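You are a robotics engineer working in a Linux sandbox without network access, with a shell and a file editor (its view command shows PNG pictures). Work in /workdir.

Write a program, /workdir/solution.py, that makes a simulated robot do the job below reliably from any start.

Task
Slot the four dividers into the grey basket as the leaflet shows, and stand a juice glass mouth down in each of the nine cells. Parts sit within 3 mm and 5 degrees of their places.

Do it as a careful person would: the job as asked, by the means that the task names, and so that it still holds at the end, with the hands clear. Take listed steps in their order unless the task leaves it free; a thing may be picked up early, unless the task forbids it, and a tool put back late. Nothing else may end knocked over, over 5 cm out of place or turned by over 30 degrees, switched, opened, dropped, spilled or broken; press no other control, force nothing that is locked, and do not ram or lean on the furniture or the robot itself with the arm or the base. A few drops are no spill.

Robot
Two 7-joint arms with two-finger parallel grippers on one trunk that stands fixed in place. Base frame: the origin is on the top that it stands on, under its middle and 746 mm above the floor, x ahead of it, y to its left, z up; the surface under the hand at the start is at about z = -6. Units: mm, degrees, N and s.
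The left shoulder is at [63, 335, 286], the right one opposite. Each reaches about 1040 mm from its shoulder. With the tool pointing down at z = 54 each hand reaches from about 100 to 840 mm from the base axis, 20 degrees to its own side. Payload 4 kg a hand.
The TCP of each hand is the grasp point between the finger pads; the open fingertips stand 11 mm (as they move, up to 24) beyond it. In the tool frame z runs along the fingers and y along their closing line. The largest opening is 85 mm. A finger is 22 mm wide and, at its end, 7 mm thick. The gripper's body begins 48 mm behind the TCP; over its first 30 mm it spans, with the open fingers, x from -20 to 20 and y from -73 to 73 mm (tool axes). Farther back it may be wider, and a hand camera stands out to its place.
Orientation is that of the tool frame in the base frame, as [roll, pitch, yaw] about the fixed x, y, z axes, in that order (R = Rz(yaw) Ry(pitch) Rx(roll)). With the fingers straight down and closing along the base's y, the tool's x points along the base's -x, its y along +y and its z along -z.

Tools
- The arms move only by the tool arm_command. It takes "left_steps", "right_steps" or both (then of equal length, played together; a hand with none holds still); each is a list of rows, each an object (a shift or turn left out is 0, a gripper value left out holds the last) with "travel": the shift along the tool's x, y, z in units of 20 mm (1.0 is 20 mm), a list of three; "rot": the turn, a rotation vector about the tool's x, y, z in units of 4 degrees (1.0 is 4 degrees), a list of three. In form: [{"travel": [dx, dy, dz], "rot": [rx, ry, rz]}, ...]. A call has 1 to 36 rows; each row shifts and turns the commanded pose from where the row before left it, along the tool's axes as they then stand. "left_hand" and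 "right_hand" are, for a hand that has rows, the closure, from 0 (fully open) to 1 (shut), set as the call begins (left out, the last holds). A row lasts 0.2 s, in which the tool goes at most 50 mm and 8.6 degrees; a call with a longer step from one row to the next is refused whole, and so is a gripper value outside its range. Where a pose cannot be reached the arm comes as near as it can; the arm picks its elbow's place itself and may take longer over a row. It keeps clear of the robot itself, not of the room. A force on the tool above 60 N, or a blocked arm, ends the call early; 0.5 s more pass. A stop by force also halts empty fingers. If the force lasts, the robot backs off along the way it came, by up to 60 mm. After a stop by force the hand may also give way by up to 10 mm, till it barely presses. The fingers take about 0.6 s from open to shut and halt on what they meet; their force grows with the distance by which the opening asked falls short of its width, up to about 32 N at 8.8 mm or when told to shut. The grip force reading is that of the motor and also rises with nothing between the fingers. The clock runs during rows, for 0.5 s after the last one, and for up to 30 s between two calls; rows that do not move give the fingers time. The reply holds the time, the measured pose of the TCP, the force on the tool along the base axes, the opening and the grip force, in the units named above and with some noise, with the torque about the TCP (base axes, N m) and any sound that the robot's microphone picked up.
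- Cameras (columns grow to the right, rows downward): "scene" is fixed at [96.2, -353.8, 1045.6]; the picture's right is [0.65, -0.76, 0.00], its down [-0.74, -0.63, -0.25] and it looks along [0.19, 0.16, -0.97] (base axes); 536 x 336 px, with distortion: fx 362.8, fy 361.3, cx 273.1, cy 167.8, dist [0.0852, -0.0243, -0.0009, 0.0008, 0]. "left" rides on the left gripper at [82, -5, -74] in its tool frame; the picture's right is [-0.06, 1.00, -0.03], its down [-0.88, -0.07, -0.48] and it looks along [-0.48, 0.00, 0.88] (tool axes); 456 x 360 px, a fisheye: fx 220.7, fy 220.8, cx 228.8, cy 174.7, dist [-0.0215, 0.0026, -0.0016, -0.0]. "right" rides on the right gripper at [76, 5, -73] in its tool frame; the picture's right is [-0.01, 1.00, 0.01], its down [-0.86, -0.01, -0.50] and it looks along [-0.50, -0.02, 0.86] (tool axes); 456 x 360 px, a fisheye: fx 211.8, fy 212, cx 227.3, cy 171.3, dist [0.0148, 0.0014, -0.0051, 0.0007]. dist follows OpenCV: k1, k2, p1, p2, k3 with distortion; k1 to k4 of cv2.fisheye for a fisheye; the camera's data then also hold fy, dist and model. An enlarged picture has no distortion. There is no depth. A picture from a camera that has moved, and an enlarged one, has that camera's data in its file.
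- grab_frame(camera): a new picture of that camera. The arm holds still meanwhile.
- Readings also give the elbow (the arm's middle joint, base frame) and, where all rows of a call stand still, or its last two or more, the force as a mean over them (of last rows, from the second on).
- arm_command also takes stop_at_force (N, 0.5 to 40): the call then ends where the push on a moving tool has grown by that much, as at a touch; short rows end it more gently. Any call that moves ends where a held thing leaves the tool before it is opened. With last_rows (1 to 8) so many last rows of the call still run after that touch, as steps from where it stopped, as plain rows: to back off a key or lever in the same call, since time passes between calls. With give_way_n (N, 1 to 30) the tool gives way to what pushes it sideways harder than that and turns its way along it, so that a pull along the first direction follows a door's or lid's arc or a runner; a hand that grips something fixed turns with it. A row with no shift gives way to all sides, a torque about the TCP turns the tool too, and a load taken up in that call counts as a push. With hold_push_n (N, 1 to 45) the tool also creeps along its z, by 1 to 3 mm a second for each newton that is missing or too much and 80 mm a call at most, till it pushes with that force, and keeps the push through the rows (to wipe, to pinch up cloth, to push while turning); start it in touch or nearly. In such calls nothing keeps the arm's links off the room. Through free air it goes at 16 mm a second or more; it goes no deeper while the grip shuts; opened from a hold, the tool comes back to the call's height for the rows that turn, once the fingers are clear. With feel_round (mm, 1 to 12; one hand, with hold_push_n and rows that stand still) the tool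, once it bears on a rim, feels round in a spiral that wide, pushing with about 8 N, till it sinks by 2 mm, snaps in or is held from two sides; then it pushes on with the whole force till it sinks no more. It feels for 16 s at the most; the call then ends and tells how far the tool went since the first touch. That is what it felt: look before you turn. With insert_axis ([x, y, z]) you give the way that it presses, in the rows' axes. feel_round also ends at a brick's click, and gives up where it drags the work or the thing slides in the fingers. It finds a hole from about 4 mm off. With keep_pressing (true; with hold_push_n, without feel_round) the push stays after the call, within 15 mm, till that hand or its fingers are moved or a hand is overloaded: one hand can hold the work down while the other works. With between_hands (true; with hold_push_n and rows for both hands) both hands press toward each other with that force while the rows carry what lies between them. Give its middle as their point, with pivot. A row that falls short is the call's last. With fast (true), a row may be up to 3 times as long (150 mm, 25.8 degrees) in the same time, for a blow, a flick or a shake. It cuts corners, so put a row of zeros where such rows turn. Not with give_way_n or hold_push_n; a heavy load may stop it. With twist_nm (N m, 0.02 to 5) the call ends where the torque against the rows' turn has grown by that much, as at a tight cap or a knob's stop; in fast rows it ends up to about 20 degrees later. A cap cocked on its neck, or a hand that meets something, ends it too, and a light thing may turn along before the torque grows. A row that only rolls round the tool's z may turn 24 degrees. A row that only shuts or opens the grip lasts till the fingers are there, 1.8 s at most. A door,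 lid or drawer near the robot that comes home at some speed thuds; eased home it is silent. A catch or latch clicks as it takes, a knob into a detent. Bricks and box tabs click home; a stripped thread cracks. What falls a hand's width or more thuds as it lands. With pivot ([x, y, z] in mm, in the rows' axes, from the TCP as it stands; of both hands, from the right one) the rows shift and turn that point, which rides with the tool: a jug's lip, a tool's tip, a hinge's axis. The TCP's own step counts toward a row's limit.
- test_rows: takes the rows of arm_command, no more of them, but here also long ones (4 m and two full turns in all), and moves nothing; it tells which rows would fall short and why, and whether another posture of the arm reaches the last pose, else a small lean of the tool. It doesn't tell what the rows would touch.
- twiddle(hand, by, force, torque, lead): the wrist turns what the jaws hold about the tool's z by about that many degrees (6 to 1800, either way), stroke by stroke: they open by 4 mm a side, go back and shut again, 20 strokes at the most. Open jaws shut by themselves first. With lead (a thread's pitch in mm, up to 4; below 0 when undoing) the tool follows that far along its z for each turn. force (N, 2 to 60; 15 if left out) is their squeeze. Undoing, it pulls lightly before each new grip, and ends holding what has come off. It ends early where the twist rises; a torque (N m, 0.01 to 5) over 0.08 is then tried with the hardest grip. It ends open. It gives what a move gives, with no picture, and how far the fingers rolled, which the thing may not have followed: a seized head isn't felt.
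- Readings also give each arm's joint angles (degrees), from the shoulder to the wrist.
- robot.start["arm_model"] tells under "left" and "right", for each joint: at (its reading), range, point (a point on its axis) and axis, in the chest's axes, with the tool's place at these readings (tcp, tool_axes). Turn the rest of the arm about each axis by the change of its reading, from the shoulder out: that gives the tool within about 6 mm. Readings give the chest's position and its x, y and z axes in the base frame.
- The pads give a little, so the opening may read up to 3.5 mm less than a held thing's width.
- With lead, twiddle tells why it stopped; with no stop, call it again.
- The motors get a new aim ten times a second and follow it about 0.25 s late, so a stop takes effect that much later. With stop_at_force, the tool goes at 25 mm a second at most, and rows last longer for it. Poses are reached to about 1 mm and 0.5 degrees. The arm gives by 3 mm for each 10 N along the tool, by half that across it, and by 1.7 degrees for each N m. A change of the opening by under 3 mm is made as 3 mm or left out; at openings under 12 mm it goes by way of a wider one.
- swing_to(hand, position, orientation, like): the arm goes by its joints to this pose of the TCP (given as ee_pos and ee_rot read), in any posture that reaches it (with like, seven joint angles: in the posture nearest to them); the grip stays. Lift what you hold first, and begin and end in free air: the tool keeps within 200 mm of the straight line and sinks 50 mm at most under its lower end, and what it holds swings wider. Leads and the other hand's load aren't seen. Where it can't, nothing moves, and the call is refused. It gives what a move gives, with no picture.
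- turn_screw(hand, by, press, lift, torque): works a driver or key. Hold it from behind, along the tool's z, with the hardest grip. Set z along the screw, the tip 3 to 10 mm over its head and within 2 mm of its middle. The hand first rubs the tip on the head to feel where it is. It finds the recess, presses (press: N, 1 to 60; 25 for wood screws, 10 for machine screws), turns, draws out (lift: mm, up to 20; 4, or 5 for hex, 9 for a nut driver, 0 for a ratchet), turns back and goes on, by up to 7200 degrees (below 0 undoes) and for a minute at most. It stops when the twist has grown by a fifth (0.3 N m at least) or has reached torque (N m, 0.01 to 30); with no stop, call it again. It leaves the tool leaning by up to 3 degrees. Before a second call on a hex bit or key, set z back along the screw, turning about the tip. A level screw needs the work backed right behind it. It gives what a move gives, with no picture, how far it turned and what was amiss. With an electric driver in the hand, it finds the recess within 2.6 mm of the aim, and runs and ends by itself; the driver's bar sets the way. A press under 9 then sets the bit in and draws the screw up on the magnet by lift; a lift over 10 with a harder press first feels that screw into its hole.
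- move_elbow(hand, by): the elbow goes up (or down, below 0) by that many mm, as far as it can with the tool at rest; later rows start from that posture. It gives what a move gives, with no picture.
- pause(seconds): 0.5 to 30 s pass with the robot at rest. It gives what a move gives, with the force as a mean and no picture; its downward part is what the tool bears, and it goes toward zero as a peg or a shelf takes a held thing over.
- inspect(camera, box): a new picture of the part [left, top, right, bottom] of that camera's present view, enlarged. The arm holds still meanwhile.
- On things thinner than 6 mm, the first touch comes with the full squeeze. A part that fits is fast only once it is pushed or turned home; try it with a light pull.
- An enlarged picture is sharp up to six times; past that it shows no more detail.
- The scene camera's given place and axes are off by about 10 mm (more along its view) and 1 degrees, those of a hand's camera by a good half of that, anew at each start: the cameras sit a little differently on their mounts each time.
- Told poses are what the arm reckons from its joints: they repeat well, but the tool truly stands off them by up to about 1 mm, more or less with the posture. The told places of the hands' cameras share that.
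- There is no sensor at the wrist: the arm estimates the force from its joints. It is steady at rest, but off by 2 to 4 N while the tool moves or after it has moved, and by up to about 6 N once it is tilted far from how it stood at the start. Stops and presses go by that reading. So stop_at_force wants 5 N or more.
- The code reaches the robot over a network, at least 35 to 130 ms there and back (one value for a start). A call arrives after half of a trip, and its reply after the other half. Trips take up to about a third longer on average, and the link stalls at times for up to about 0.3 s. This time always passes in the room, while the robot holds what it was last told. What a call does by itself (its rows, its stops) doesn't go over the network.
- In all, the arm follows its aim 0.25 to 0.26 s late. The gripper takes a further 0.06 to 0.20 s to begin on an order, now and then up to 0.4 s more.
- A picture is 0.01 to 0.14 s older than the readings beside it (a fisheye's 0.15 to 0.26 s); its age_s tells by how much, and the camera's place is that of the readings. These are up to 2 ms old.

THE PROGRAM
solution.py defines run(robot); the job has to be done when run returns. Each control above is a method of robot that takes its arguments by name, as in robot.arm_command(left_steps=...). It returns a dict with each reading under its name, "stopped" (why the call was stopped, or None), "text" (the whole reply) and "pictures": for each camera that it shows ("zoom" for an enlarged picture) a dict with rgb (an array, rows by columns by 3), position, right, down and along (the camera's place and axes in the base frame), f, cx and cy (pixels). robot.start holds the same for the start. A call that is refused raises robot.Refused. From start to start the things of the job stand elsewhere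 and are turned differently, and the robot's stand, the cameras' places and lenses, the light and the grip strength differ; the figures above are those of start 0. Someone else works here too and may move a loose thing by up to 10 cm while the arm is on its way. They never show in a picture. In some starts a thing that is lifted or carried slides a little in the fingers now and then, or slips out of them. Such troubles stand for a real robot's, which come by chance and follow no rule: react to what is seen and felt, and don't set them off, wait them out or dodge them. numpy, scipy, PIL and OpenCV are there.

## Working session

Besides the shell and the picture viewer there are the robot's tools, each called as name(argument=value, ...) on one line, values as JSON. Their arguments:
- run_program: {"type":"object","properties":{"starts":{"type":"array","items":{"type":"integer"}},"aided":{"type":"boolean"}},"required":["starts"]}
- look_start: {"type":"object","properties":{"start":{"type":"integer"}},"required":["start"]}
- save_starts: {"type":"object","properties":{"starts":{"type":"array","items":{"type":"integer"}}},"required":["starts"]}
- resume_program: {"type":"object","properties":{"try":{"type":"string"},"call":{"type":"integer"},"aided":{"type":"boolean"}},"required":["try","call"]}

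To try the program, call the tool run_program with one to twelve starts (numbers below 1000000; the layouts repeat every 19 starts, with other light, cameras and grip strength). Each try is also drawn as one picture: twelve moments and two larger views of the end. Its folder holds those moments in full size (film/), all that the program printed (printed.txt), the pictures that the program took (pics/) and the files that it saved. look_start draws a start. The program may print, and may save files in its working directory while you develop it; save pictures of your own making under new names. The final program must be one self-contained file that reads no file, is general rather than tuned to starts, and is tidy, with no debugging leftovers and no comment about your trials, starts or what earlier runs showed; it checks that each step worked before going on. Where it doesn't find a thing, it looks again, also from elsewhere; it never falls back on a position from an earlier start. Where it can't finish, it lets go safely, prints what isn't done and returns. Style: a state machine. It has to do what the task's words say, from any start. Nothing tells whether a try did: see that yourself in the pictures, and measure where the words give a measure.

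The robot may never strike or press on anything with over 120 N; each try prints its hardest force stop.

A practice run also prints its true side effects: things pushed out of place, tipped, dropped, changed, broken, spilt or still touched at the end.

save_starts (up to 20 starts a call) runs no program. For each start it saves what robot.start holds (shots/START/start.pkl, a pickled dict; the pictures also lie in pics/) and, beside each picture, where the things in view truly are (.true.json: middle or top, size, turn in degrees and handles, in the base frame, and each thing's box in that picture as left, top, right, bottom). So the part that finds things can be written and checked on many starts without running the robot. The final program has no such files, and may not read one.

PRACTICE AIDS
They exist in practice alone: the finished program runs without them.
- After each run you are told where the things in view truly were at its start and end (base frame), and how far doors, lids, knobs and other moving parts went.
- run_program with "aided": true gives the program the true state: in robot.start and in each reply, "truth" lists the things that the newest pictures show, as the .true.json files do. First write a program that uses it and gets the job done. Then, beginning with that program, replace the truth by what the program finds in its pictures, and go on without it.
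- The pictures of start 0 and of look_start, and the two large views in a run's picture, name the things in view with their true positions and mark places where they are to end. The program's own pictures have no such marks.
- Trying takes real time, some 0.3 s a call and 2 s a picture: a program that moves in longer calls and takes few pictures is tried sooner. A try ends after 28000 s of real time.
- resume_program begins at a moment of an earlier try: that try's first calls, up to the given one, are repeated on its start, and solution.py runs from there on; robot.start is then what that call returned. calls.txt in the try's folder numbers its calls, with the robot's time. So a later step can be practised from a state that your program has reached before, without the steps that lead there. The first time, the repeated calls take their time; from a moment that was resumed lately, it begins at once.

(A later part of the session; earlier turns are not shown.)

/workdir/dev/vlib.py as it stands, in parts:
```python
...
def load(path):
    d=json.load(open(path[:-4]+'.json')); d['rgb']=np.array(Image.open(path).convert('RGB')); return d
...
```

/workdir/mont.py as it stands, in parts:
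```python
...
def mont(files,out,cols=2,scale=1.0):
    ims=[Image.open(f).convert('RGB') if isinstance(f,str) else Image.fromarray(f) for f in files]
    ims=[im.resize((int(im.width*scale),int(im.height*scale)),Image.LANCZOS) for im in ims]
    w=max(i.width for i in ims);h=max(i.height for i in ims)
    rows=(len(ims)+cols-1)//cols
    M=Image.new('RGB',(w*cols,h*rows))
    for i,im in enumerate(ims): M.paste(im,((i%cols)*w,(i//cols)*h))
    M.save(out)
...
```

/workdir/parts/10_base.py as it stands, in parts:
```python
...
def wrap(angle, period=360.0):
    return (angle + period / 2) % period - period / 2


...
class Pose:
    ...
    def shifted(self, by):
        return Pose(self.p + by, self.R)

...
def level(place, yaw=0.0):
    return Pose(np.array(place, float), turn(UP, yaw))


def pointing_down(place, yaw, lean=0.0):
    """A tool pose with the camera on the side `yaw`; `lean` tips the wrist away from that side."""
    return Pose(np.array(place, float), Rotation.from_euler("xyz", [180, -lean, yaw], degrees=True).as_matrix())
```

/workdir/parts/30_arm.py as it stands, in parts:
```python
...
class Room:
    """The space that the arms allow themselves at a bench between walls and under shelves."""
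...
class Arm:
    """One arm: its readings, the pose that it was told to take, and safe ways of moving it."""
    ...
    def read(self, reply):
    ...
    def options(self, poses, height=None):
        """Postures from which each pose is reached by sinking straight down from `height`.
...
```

```bash
cd /workdir && cat dev/vlib.py dev/m2.py mont.py summ.py; python3 -c "
import pickle
for r in ['008_start0','008_start17']:
    L=pickle.load(open(f'runs/{r}/log.pkl','rb'))
    print([(l['tag'],len(l['truth'] or [])) for l in L['log']])
"
```

```text
import numpy as np, cv2, json
from PIL import Image
from scipy.spatial.transform import Rotation as Rot
def load(path):
    d=json.load(open(path[:-4]+'.json')); d['rgb']=np.array(Image.open(path).convert('RGB')); return d
class View:
    def __init__(s,d):
        s.d=d;s.rgb=d['rgb'];s.p=np.array(d['position'],float)
        s.R=Rot.from_matrix(np.array([d['right'],d['down'],d['along']]).T).as_matrix()
        s.f=np.array([d['f'],d.get('fy',d['f'])]);s.c=np.array([d['cx'],d['cy']]);s.model=d.get('model');s.k=np.array(d.get('dist',[0]*5),float)
    def lens(s,q):
        if s.model=='fisheye':
            r=np.maximum(np.hypot(q[...,0],q[...,1]),1e-9);t=np.arctan2(r,q[...,2]);t2=t*t;k=s.k
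            xy=q[...,:2]*(t*(1+t2*(k[0]+t2*(k[1]+t2*(k[2]+t2*k[3]))))/r)[...,None]
        else:
            xy=q[...,:2]/np.maximum(q[...,2:],1e-3)
            if s.model:
                x,y=xy[...,0],xy[...,1];r2=x*x+y*y;k=s.k;g=1+r2*(k[0]+r2*(k[1]+r2*k[4]))
                xy=np.stack([x*g+2*k[2]*x*y+k[3]*(r2+2*x*x),y*g+k[2]*(r2+2*y*y)+2*k[3]*x*y],-1)
        return xy*s.f+s.c
    def proj(s,P): return s.lens((np.asarray(P,float)-s.p)@s.R)
    def rays(s,uv):
        xy=(np.asarray(uv,float)-s.c)/s.f
        if s.model=='fisheye':
            td=np.maximum(np.linalg.norm(xy,axis=-1),1e-9);t=td.copy();k=s.k
            for _ in range(8):
                t2=t*t;t=td/(1+t2*(k[0]+t2*(k[1]+t2*(k[2]+t2*k[3]))))
            q=np.concatenate([xy*(np.sin(t)/td)[...,None],np.cos(t)[...,None]],-1)
        else:
            q=np.concatenate([xy,np.ones_like(xy[...,:1])],-1)
            for _ in range(8): q[...,:2]+=xy-(s.lens(q)-s.c)/s.f
        return q@s.R.T
    def onplane(s,uv,z):
        d=s.rays(uv);return s.p+d*((z-s.p[2])/d[...,2:])
    def ortho(s,c,yaw,z,half,res):
        a=np.arange(-half,half+1e-6,res);X,Y=np.meshgrid(a,a);t=np.radians(yaw)
        P=np.stack([c[0]+X*np.cos(t)-Y*np.sin(t),c[1]+X*np.sin(t)+Y*np.cos(t),np.full_like(X,z)],-1)
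        uv=s.proj(P).astype(np.float32)
        return cv2.remap(s.rgb,uv[...,0],uv[...,1],cv2.INTER_CUBIC)
import sys;sys.path+=['dev','.']
from vlib import *
from mont import mont
from scipy import ndimage as ndi
from scipy.optimize import least_squares
import copy
D='runs/003_start3/pics/'
names=['002_left','004_left','007_left','010_left','014_left','017_left']
V=[View(load(D+n+'.png')) for n in names]
def Rz(a): return Rot.from_euler('z',a,degrees=True).as_matrix()
def corr(v,x):
    w=copy.copy(v);w.p=v.p+v.R@x[:3];w.R=v.R@Rot.from_rotvec(x[3:6],degrees=True).as_matrix();return w
t=np.linspace(-.94,.94,40)
U=np.concatenate([np.c_[np.ones(40),t,0*t]@Rz(90*k).T for k in range(4)]);N=np.concatenate([np.tile([1,0,0],(40,1))@Rz(90*k).T for k in range(4)])
def pts(x): return (U*x[10])@Rz(x[9]).T+x[6:9]
x=np.array([0,0,-10,0,0,0,354,-45,44,-4,94.5])
for rng in [8,6,4,2.5,2,2]:
    obs=[]
    for v in V:
        w=corr(v,x);P=pts(x);n3=N@Rz(x[9]).T;uv=w.proj(P);tg=w.proj(P+np.cross(n3,[0,0,1]))-uv;n=np.c_[tg[:,1],-tg[:,0]];n/=np.linalg.norm(n,axis=1)[:,None]
        n*=np.sign(((w.proj(P+n3)-uv)*n).sum(1))[:,None]
        s=np.arange(-rng,rng+.01,.1);q=uv[:,None]+n[:,None]*s[None,:,None]
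        g=cv2.GaussianBlur(v.rgb.astype(np.float32).mean(2),(0,0),.7)
        pr=ndi.map_coordinates(g,[q[...,1],q[...,0]],order=3,mode='nearest');gr=np.gradient(pr,.1,axis=1)
        k=gr.argmax(1);ok=(gr.max(1)>4)&(k>0)&(k<len(s)-1)&(((w.p-P)*n3).sum(1)<0)&(uv>3).all(1)&(uv<[452,356]).all(1)
        obs.append((ok,q[np.arange(len(k)),k][ok],n[ok]))
    def res(x):
        P=pts(x)
        return np.concatenate([((corr(v,x).proj(P[o[0]])-o[1])*o[2]).sum(1) for v,o in zip(V,obs)]+[[(x[8]-43.7)*.3]])
    r=least_squares(res,x,loss='cauchy',f_scale=rng/6);x=r.x;print(np.round(x,2),np.median(abs(r.fun)),len(r.fun))
i=0
for o in obs:
    f=np.full(160,np.nan);f[o[0]]=r.fun[i:i+o[0].sum()];i+=o[0].sum();print(np.round(np.nanmedian(f.reshape(8,20),1),2))
out=[]
for n,c,z,h in [('012_zoom',[80,30],x[8],20),('018_zoom',[30,80],x[8],20),('012_zoom',[75,50],0,40),('008_zoom',[80,30],0,20)]:
    v=corr(View(load(D+n+'.png')),x);cc=x[6:9]+Rz(x[9])@[c[0],c[1],0]
    o=v.ortho(cc,x[9],z,h,h/250)
    for a in range(-h,h,5):
        k=int((a+h)/h*250);cv2.line(o,(k,0),(k,8),(255,0,0));cv2.line(o,(0,k),(8,k),(255,0,0));cv2.putText(o,str(a+c[0]),(k,18),0,.3,(255,0,0));cv2.putText(o,str(a+c[1]),(10,k),0,.3,(255,0,0))
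    out.append(o)
# divider face
for n,c in [('022_zoom',[276-1.5,223,19]),('025_zoom',[474-1.5,217,19])]:
    v=corr(View(load(D+n+'.png')),x);A,Z=np.meshgrid(np.arange(0,100,.2),np.arange(30,-30,-.2))
    P=np.array(c)+A[...,None]*Rz(88)[:,0]+Z[...,None]*[0,0,1];uv=v.proj(P).astype(np.float32);out.append(cv2.remap(v.rgb,uv[...,0],uv[...,1],cv2.INTER_CUBIC))
mont(out,'v.png',2,1)
np.set_printoptions(suppress=True,precision=2)
for v,o in zip(V,obs):
    P=pts(x)
    r=least_squares(lambda y:((corr(v,y).proj(P[o[0]])-o[1])*o[2]).sum(1),x[:6],loss='cauchy',f_scale=.5)
    print(r.x-x[:6],np.median(abs(r.fun)))
import sys
from PIL import Image
def mont(files,out,cols=2,scale=1.0):
    ims=[Image.open(f).convert('RGB') if isinstance(f,str) else Image.fromarray(f) for f in files]
    ims=[im.resize((int(im.width*scale),int(im.height*scale)),Image.LANCZOS) for im in ims]
    w=max(i.width for i in ims);h=max(i.height for i in ims)
    rows=(len(ims)+cols-1)//cols
    M=Image.new('RGB',(w*cols,h*rows))
    for i,im in enumerate(ims): M.paste(im,((i%cols)*w,(i//cols)*h))
    M.save(out)
if __name__=='__main__':
    mont(sys.argv[4:],sys.argv[1],int(sys.argv[2]),float(sys.argv[3]))
import json,pickle,numpy as np
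for s in range(20):
    d=pickle.load(open(f'shots/{s}/start.pkl','rb'))
    th={}
    for c in ['scene','right','left']:
        for t in json.load(open(f'shots/{s}/pics/000_{c}.true.json'))['things']:
            th[(t['name'],tuple(t['centre']))]=t
    print('==',s,'L',d['left_ee_pos'],d['left_ee_rot'],'R',d['right_ee_pos'],d['right_ee_rot'],'scene',d['pictures']['scene']['position'], d['pictures']['scene']['rgb'].shape, d['pictures']['left']['rgb'].shape)
    g=[]
    for t in th.values():
        if t['name']=='juice glass': g.append(t); continue
        print('  ',t['name'],t['centre'],t['size'],t['yaw'],t['tilt'],t['foot_top_z'])
    print('   glass',len(g),g[0]['size'],g[0]['foot_top_z'],[(int(t['centre'][0]),int(t['centre'][1]),t['tilt']) for t in g])
[('survey', 15), ('survey', 15), ('survey scene', 15), ('cal', 16), ('cal', 16), ('cal', 16), ('cal', 16), ('cal', 16), ('over divider', 16), ('overzoom divider', 16), ('over divider', 16), ('overzoom divider', 16), ('hover divider', 16), ('gripped divider', 16), ('held divider', 16), ('placed divider', 16), ('hover divider', 16), ('gripped divider', 16), ('held divider', 16), ('placed divider', 16), ('hover divider', 16), ('gripped divider', 16), ('held divider', 16), ('placed divider', 16), ('hover divider', 16), ('gripped divider', 16), ('held divider', 16), ('placed divider', 16), ('over glass', 15), ('overzoom glass', 15), ('over glass', 16), ('overzoom glass', 16), ('hover glass', 15), ('gripped glass', 15), ('held glass', 16), ('placed glass', 16), ('hover glass', 16), ('gripped glass', 16), ('held glass', 16), ('placed glass', 16), ('hover glass', 16), ('gripped glass', 16), ('held glass', 16), ('placed glass', 16), ('hover glass', 15), ('gripped glass', 15), ('held glass', 16), ('placed glass', 16), ('hover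 glass', 16), ('gripped glass', 16), ('held glass', 16), ('placed glass', 16), ('hover glass', 15), ('hover glass', 16), ('gripped glass', 16), ('held glass', 16), ('placed glass', 16), ('hover glass', 15), ('gripped glass', 15), ('held glass', 16), ('placed glass', 16), ('hover glass', 15), ('gripped glass', 16), ('held glass', 16), ('placed glass', 16), ('hover glass', 15), ('gripped glass', 15), ('held glass', 16), ('placed glass', 0)]
[('survey', 16), ('survey', 16), ('survey scene', 16), ('cal', 16), ('cal', 16), ('cal', 16), ('cal', 16), ('over divider', 16), ('overzoom divider', 16), ('over divider', 16), ('overzoom divider', 16), ('hover divider', 16), ('gripped divider', 16), ('held divider', 16), ('placed divider', 16), ('hover divider', 16), ('gripped divider', 16), ('held divider', 16), ('placed divider', 16), ('cal', 16), ('cal', 16), ('cal', 16), ('cal', 16), ('cal', 16), ('over glass', 16), ('overzoom glass', 16), ('over glass', 16), ('overzoom glass', 16), ('hover glass', 16), ('gripped glass', 16), ('lost glass', 16), ('hover glass', 16), ('gripped glass', 16), ('held glass', 16), ('placed glass', 16), ('hover glass', 16), ('gripped glass', 16), ('held glass', 16), ('placed glass', 16), ('hover glass', 16), ('gripped glass', 16), ('held glass', 16), ('placed glass', 16), ('hover glass', 16), ('gripped glass', 16), ('held glass', 16), ('placed glass', 16), ('hover glass', 16), ('gripped glass', 16), ('held glass', 16), ('placed glass', 16), ('hover glass', 16), ('gripped glass', 16), ('held glass', 16), ('placed glass', 16), ('hover glass', 16), ('gripped glass', 16), ('held glass', 16), ('placed glass', 0)]
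```

```bash
cd /workdir && tail -4 runs/008_start17/trace.txt | cut -c1-250; tail -4 runs/008_start0/trace.txt | cut -c1-250; tail -3 runs/008_start0/calls.txt | cut -c1-300; ls runs/008_start0/pics | tail -8; ls runs/008_start0/film; sed -n 70,80p runs/008_start17/trace.txt | cut -c1-200
```

```text
240 arm_command left t 382.0 [266.9 -61.2 100.7] [179.4 -34.2  80.6] F [-1.1  1.6  1. ] w 46.2 stopped in row 13 (left hand): the force on the tool changed by as much as was asked; the commanded pose now lies on the row's line, as far along as the to
241 arm_command left t 383.2 [266.7 -61.1 100.8] [-179.9  -34.3   80.3] F [-2.   1.8  2.1] w 58.5
242 arm_command left t 385.4 [266.4 -61.4 171.1] [180.  -34.1  79.9] F [0.2 1.  0.8] w 58.8
243 grab_frame left pic 58 placed glass
296 arm_command right t 481.8 [ 202.1 -320.    76.9] [179.9 -24.  170.9] F [1.8 0.3 1.8] w 43.2 stopped in row 15 (right hand): the force on the tool changed by as much as was asked; the commanded pose now lies on the row's line, as far along as the 
297 arm_command right t 482.9 [ 202.1 -320.    76.9] [179.9 -24.  170.9] F [ 1.8 -0.1  1.4] w 55.2
298 arm_command right t 485.1 [ 202.3 -319.6  147.1] [179.9 -24.  170.9] F [ 2.5 -1.3  2.7] w 55.2
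299 grab_frame right pic 68 placed glass
297 482.9 s arm_command
298 485.1 s arm_command
299 485.1 s grab_frame
323_right.json
323_right.png
327_right.json
327_right.png
334_right.json
334_right.png
340_right.json
340_right.png
00_0s.png
01_22s.png
02_48s.png
03_79s.png
04_107s.png
05_135s.png
06_162s.png
07_204s.png
08_262s.png
09_327s.png
10_409s.png
11_485s.png
64 swing_to right t 107.8 [301.7 -64.6 190.9] [179.9  -0.1  79.7] F [ 0.2 -1.3  0.6] w 3.1 dq 6.0 [ -99  -20 -132  112  -18   56   55] [  67 -178  678]
65 arm_command right t 109.8 [301.7 -64.6 114.4] [179.9  -0.1  79.7] F [-1.1 -0.8  1.6] w 3.1
66 grab_frame right pic 17 held divider
   # INHAND held divider [  0.5   0.8 -24.4] 0 0 [64.0, 115.0]
67 arm_command right t 110.6 [301.6 -64.2 108.6] [179.9  -0.1  79.8] F [-0.5 -0.6  1.3] w 3.1
68 arm_command right t 112.4 [301.3 -64.9  95.8] [-180.    -0.5   79.8] F [-2.5 -1.  -1.2] w 3.1 stopped in row 6 (right hand): the force on the tool changed by as much as was asked; the commanded pos
69 arm_command right t 113.6 [301.4 -64.8  95.9] [180.    0.   79.8] F [-1.6 -0.6  0.5] w 20.1
70 arm_command right t 115.8 [301.1 -64.5 165.9] [180.    0.   79.8] F [0.1 0.  0.4] w 20.1
71 grab_frame right pic 18 placed divider
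   # PLACED [-0.2 -0.8  7. ] 10
72 swing_to right t 123.7 [357.3 -45.5 215.1] [-179.9  -25.1   44.9] F [-0.4  1.  -0.3] w 20.1 dq 0.0 [-76 -22 -97 124 -52  39  56] [   7 -171  672]
```

```bash
cd /workdir && cat > dev/show.py <<'E'
import sys,pickle;sys.path+=['.','dev']
from mont import mont
L=pickle.load(open(f'runs/{sys.argv[1]}/log.pkl','rb'))['log']
sel=[]
for a in sys.argv[4:]:
    sel+=[int(a)] if a.lstrip('-').isdigit() else [i for i,l in enumerate(L) if l['tag']==a]
print([(i,L[i]['tag']) for i in sel])
mont([L[i]['pic']['rgb'] for i in sel],'v.png',int(sys.argv[2]),float(sys.argv[3]))
E
python3 dev/show.py 008_start17 3 1 15 16 17 18 19 -1 7 8 10
```

```text
[(15, 'hover divider'), (16, 'gripped divider'), (17, 'held divider'), (18, 'placed divider'), (19, 'cal'), (-1, 'placed glass'), (7, 'over divider'), (8, 'overzoom divider'), (10, 'overzoom divider')]
```

View /workdir/v.png

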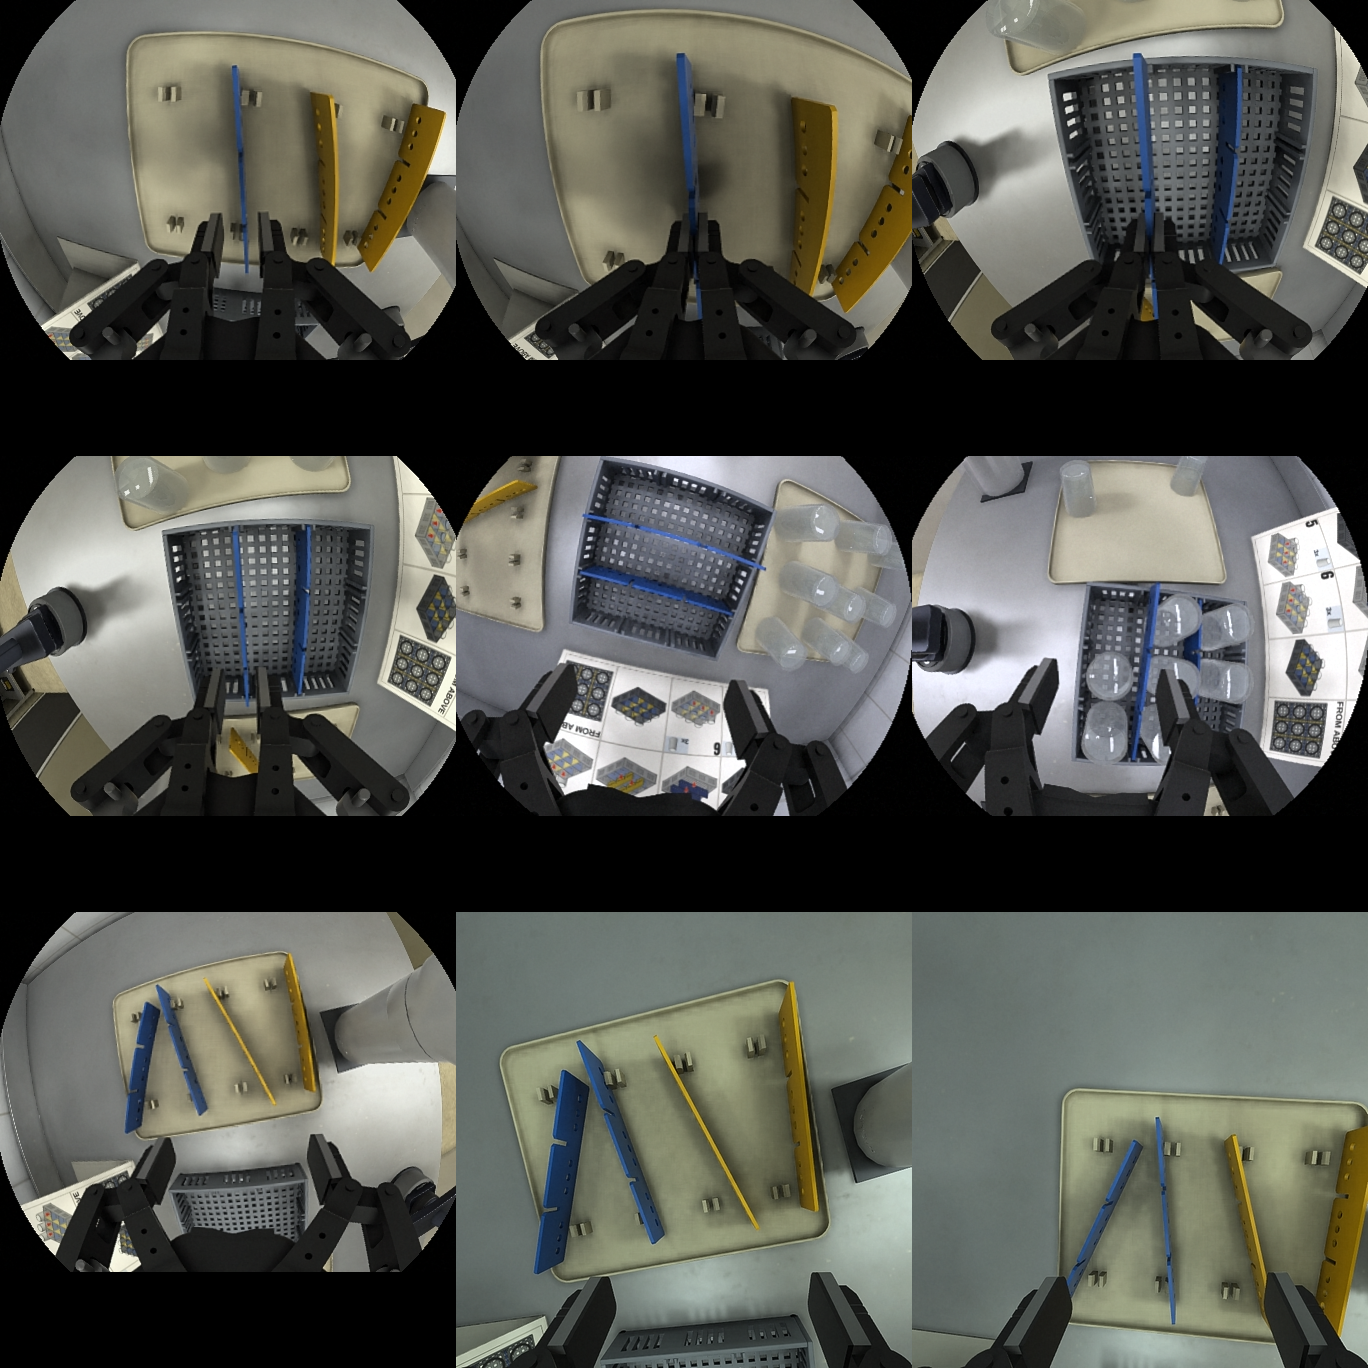

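```bash
cd /workdir && cat > dev/p1.py <<'E'
import sys,pickle,json
exec(open('parts/10_base.py').read()+open('parts/20_kin.py').read()+open('parts/30_arm.py').read())
np.set_printoptions(suppress=True,precision=1,linewidth=200)
class R: pass
def layout(s):
    r=R();r.start=pickle.load(open(f'shots/{s}/start.pkl','rb'));th={}
    for c in ['scene','right','left']:
        for t in json.load(open(f'shots/{s}/pics/000_{c}.true.json'))['things']: th[(t['name'],tuple(t['centre']))]=t
    return r,list(th.values())
def hold(lean,off,depth,tip):
    P=pointing_down([-off+lean*depth/90,0,-depth+11*np.sin(np.radians(abs(lean)))],0,lean);return P.shifted(-tip*P.R[:,2])
if __name__=='__main__':
  for s in map(int,sys.argv[1:]):
    r,T=layout(s);room=Room();L,Rr=Arm(r,'left',room),Arm(r,'right',room);L.other=Rr;Rr.other=L
    b=[t for t in T if t['name']=='glass basket'][0];room.middle=np.array(b['centre']);z0=b['foot_top_z'][0]
    k=L.kinematics
    if s==17: print(k.limits.T,k.upper,k.fore,k.hand,k.shoulder)
    for a in (L,Rr): a.joints=np.zeros(7)
    print('layout',s,b['centre'],wrap(b['yaw'],90))
    leans=(-42,-33,-24,-12,0,12,24,33,42,50)
    D=[(t['name'],t['centre'][:2]+[t['foot_top_z'][1]],t['yaw']) for t in T if 'divider' in t['name'] and t['centre'][0]<270]+[('place',b['centre'][:2]+[b['foot_top_z'][1]],wrap(b['yaw'],90)+y) for y in (0,90)]
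    for n,p,y in D:
        for a in (L,Rr):
            for h in (None,z0+195):
                print(n,p,y,a.side,h,[[ (int(c) if np.isfinite(c) else -1) for c in a.options([level(p,wrap(y,180)+f)@hold(l,0,24,24) for l in leans],h)[0].min(1)] for f in (0,180)])
E
python3 dev/p1.py 17 9
```

```text
[[-175. -126. -175.    2. -175. -117. -175.]
 [ 175.  126.  175.  145.  175.  117.  175.]] 420.8088506313428 314.3242798467286 309.5002183232891 [ 59.9 330.  285.9]
layout 17 [334.0, -70.0, 24.0] -10.0
cross divider [251.0, -370.0, 50.0] 101.0 left None [[-1, -1, -1, -1, 38, 0, 0, 1, 1, 0], [1, 1, 0, 2, 60, -1, -1, -1, -1, -1]]
cross divider [251.0, -370.0, 50.0] 101.0 left 191.0 [[-1, -1, -1, -1, -1, 4, 0, 2, 2, 1], [2, 2, 1, 15, -1, -1, -1, -1, -1, -1]]
cross divider [251.0, -370.0, 50.0] 101.0 right None [[60, 34, 22, -1, -1, -1, -1, -1, -1, -1], [-1, -1, -1, -1, -1, -1, 22, 34, 60, -1]]
cross divider [251.0, -370.0, 50.0] 101.0 right 191.0 [[-1, 37, 33, -1, -1, -1, -1, -1, -1, -1], [-1, -1, -1, -1, -1, -1, 33, 37, -1, -1]]
cross divider [161.0, -372.0, 50.0] -99.0 left None [[-1, -1, -1, -1, -1, -1, -1, -1, -1, -1], [-1, -1, -1, -1, -1, -1, -1, -1, -1, -1]]
cross divider [161.0, -372.0, 50.0] -99.0 left 191.0 [[-1, -1, -1, -1, -1, -1, -1, -1, -1, -1], [-1, -1, -1, -1, -1, -1, -1, -1, -1, -1]]
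cross divider [161.0, -372.0, 50.0] -99.0 right None [[-1, -1, -1, -1, -1, -1, -1, -1, -1, -1], [-1, -1, -1, -1, -1, -1, -1, -1, -1, -1]]
cross divider [161.0, -372.0, 50.0] -99.0 right 191.0 [[-1, -1, -1, -1, -1, -1, -1, -1, -1, -1], [-1, -1, -1, -1, -1, -1, -1, -1, -1, -1]]
place [334.0, -70.0, 52.0] -10.0 left None [[0, 0, 0, 0, 0, 0, 0, 0, 6, -1], [6, 0, 0, 0, 0, 1, 1, 0, 0, 18]]
place [334.0, -70.0, 52.0] -10.0 left 191.0 [[11, 4, 3, 2, 2, 0, 2, 1, 6, -1], [6, 1, 2, 0, 2, 2, 3, 4, 11, 25]]
place [334.0, -70.0, 52.0] -10.0 right None [[1, 1, 1, 0, 0, 2, 4, 14, -1, -1], [16, 8, 4, 2, 0, 1, 1, 1, 1, 23]]
place [334.0, -70.0, 52.0] -10.0 right 191.0 [[2, 2, 2, 2, 1, 6, 13, 21, -1, -1], [33, 18, 13, 6, 1, 2, 2, 2, 2, 24]]
place [334.0, -70.0, 52.0] 80.0 left None [[0, 0, 0, 0, 0, 0, 0, 0, 0, 7], [0, 0, 0, 0, 0, 0, 0, 0, 0, 5]]
place [334.0, -70.0, 52.0] 80.0 left 191.0 [[0, 0, 3, 3, 2, 1, 0, 0, 12, -1], [12, 0, 0, 1, 2, 2, 2, 0, 0, 4]]
place [334.0, -70.0, 52.0] 80.0 right None [[0, 0, 0, 0, 0, 2, 14, 21, -1, -1], [-1, 21, 14, 2, 0, 0, 0, 0, 0, 0]]
place [334.0, -70.0, 52.0] 80.0 right 191.0 [[0, 0, 0, 1, 1, 2, 14, 22, -1, -1], [-1, 22, 14, 2, 1, 1, 0, 0, 0, 6]]
layout 9 [324.0, -47.0, 25.0] -6.0
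long divider [177.0, 232.0, 51.0] 90.0 left None [[2, 12, 22, -1, -1, -1, -1, -1, -1, -1], [-1, -1, -1, -1, -1, -1, 22, 12, 2, 1]]
long divider [177.0, 232.0, 51.0] 90.0 left 192.0 [[2, 12, 22, -1, -1, -1, -1, -1, -1, -1], [-1, -1, -1, -1, -1, -1, 22, 15, 14, 20]]
long divider [177.0, 232.0, 51.0] 90.0 right None [[0, 1, 1, 1, 1, 5, 46, -1, -1, -1], [-1, -1, 22, 2, 0, 0, 1, 1, 1, 1]]
long divider [177.0, 232.0, 51.0] 90.0 right 192.0 [[2, 2, 2, 2, 2, 37, -1, -1, -1, -1], [-1, -1, -1, 17, 0, 0, 2, 2, 2, 2]]
long divider [265.0, 210.0, 51.0] 91.0 left None [[0, 0, 3, 15, -1, -1, -1, -1, -1, -1], [-1, -1, -1, -1, -1, 15, 3, 0, 0, 0]]
long divider [265.0, 210.0, 51.0] 91.0 left 192.0 [[5, 4, 6, 17, -1, -1, -1, -1, -1, -1], [-1, -1, -1, -1, -1, 17, 9, 7, 7, 10]]
long divider [265.0, 210.0, 51.0] 91.0 right None [[0, 1, 1, 0, 1, 7, 10, -1, -1, -1], [-1, -1, 9, 0, 0, 0, 1, 1, 0, 1]]
long divider [265.0, 210.0, 51.0] 91.0 right 192.0 [[2, 0, 2, 0, 1, 7, -1, -1, -1, -1], [-1, -1, -1, 0, 0, 0, 2, 0, 2, 0]]
place [324.0, -47.0, 53.0] -6.0 left None [[0, 0, 0, 0, 0, 0, 0, 0, 21, -1], [20, 0, 0, 0, 0, 1, 1, 1, 0, 8]]
place [324.0, -47.0, 53.0] -6.0 left 192.0 [[5, 1, 2, 2, 1, 0, 2, 0, 25, -1], [20, 0, 2, 0, 1, 2, 2, 1, 5, 14]]
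place [324.0, -47.0, 53.0] -6.0 right None [[1, 1, 0, 0, 0, 2, 2, 9, 53, -1], [28, 6, 2, 2, 0, 1, 1, 1, 1, 16]]
place [324.0, -47.0, 53.0] -6.0 right 192.0 [[1, 2, 2, 2, 0, 4, 11, 24, -1, -1], [32, 20, 11, 4, 0, 2, 2, 2, 1, 18]]
place [324.0, -47.0, 53.0] 84.0 left None [[5, 0, 0, 0, 0, 0, 0, 0, 0, 3], [0, 0, 0, 0, 0, 0, 0, 0, 6, 19]]
place [324.0, -47.0, 53.0] 84.0 left 192.0 [[5, 0, 0, 1, 1, 0, 0, 0, 9, 22], [9, 0, 0, 0, 1, 1, 0, 0, 6, 17]]
place [324.0, -47.0, 53.0] 84.0 right None [[0, 0, 0, 0, 0, 0, 11, 18, 36, -1], [36, 18, 11, 0, 0, 0, 0, 0, 0, 0]]
place [324.0, -47.0, 53.0] 84.0 right 192.0 [[0, 0, 0, 0, 0, 1, 12, 22, 65, -1], [65, 21, 12, 1, 0, 0, 0, 0, 0, 8]]
```

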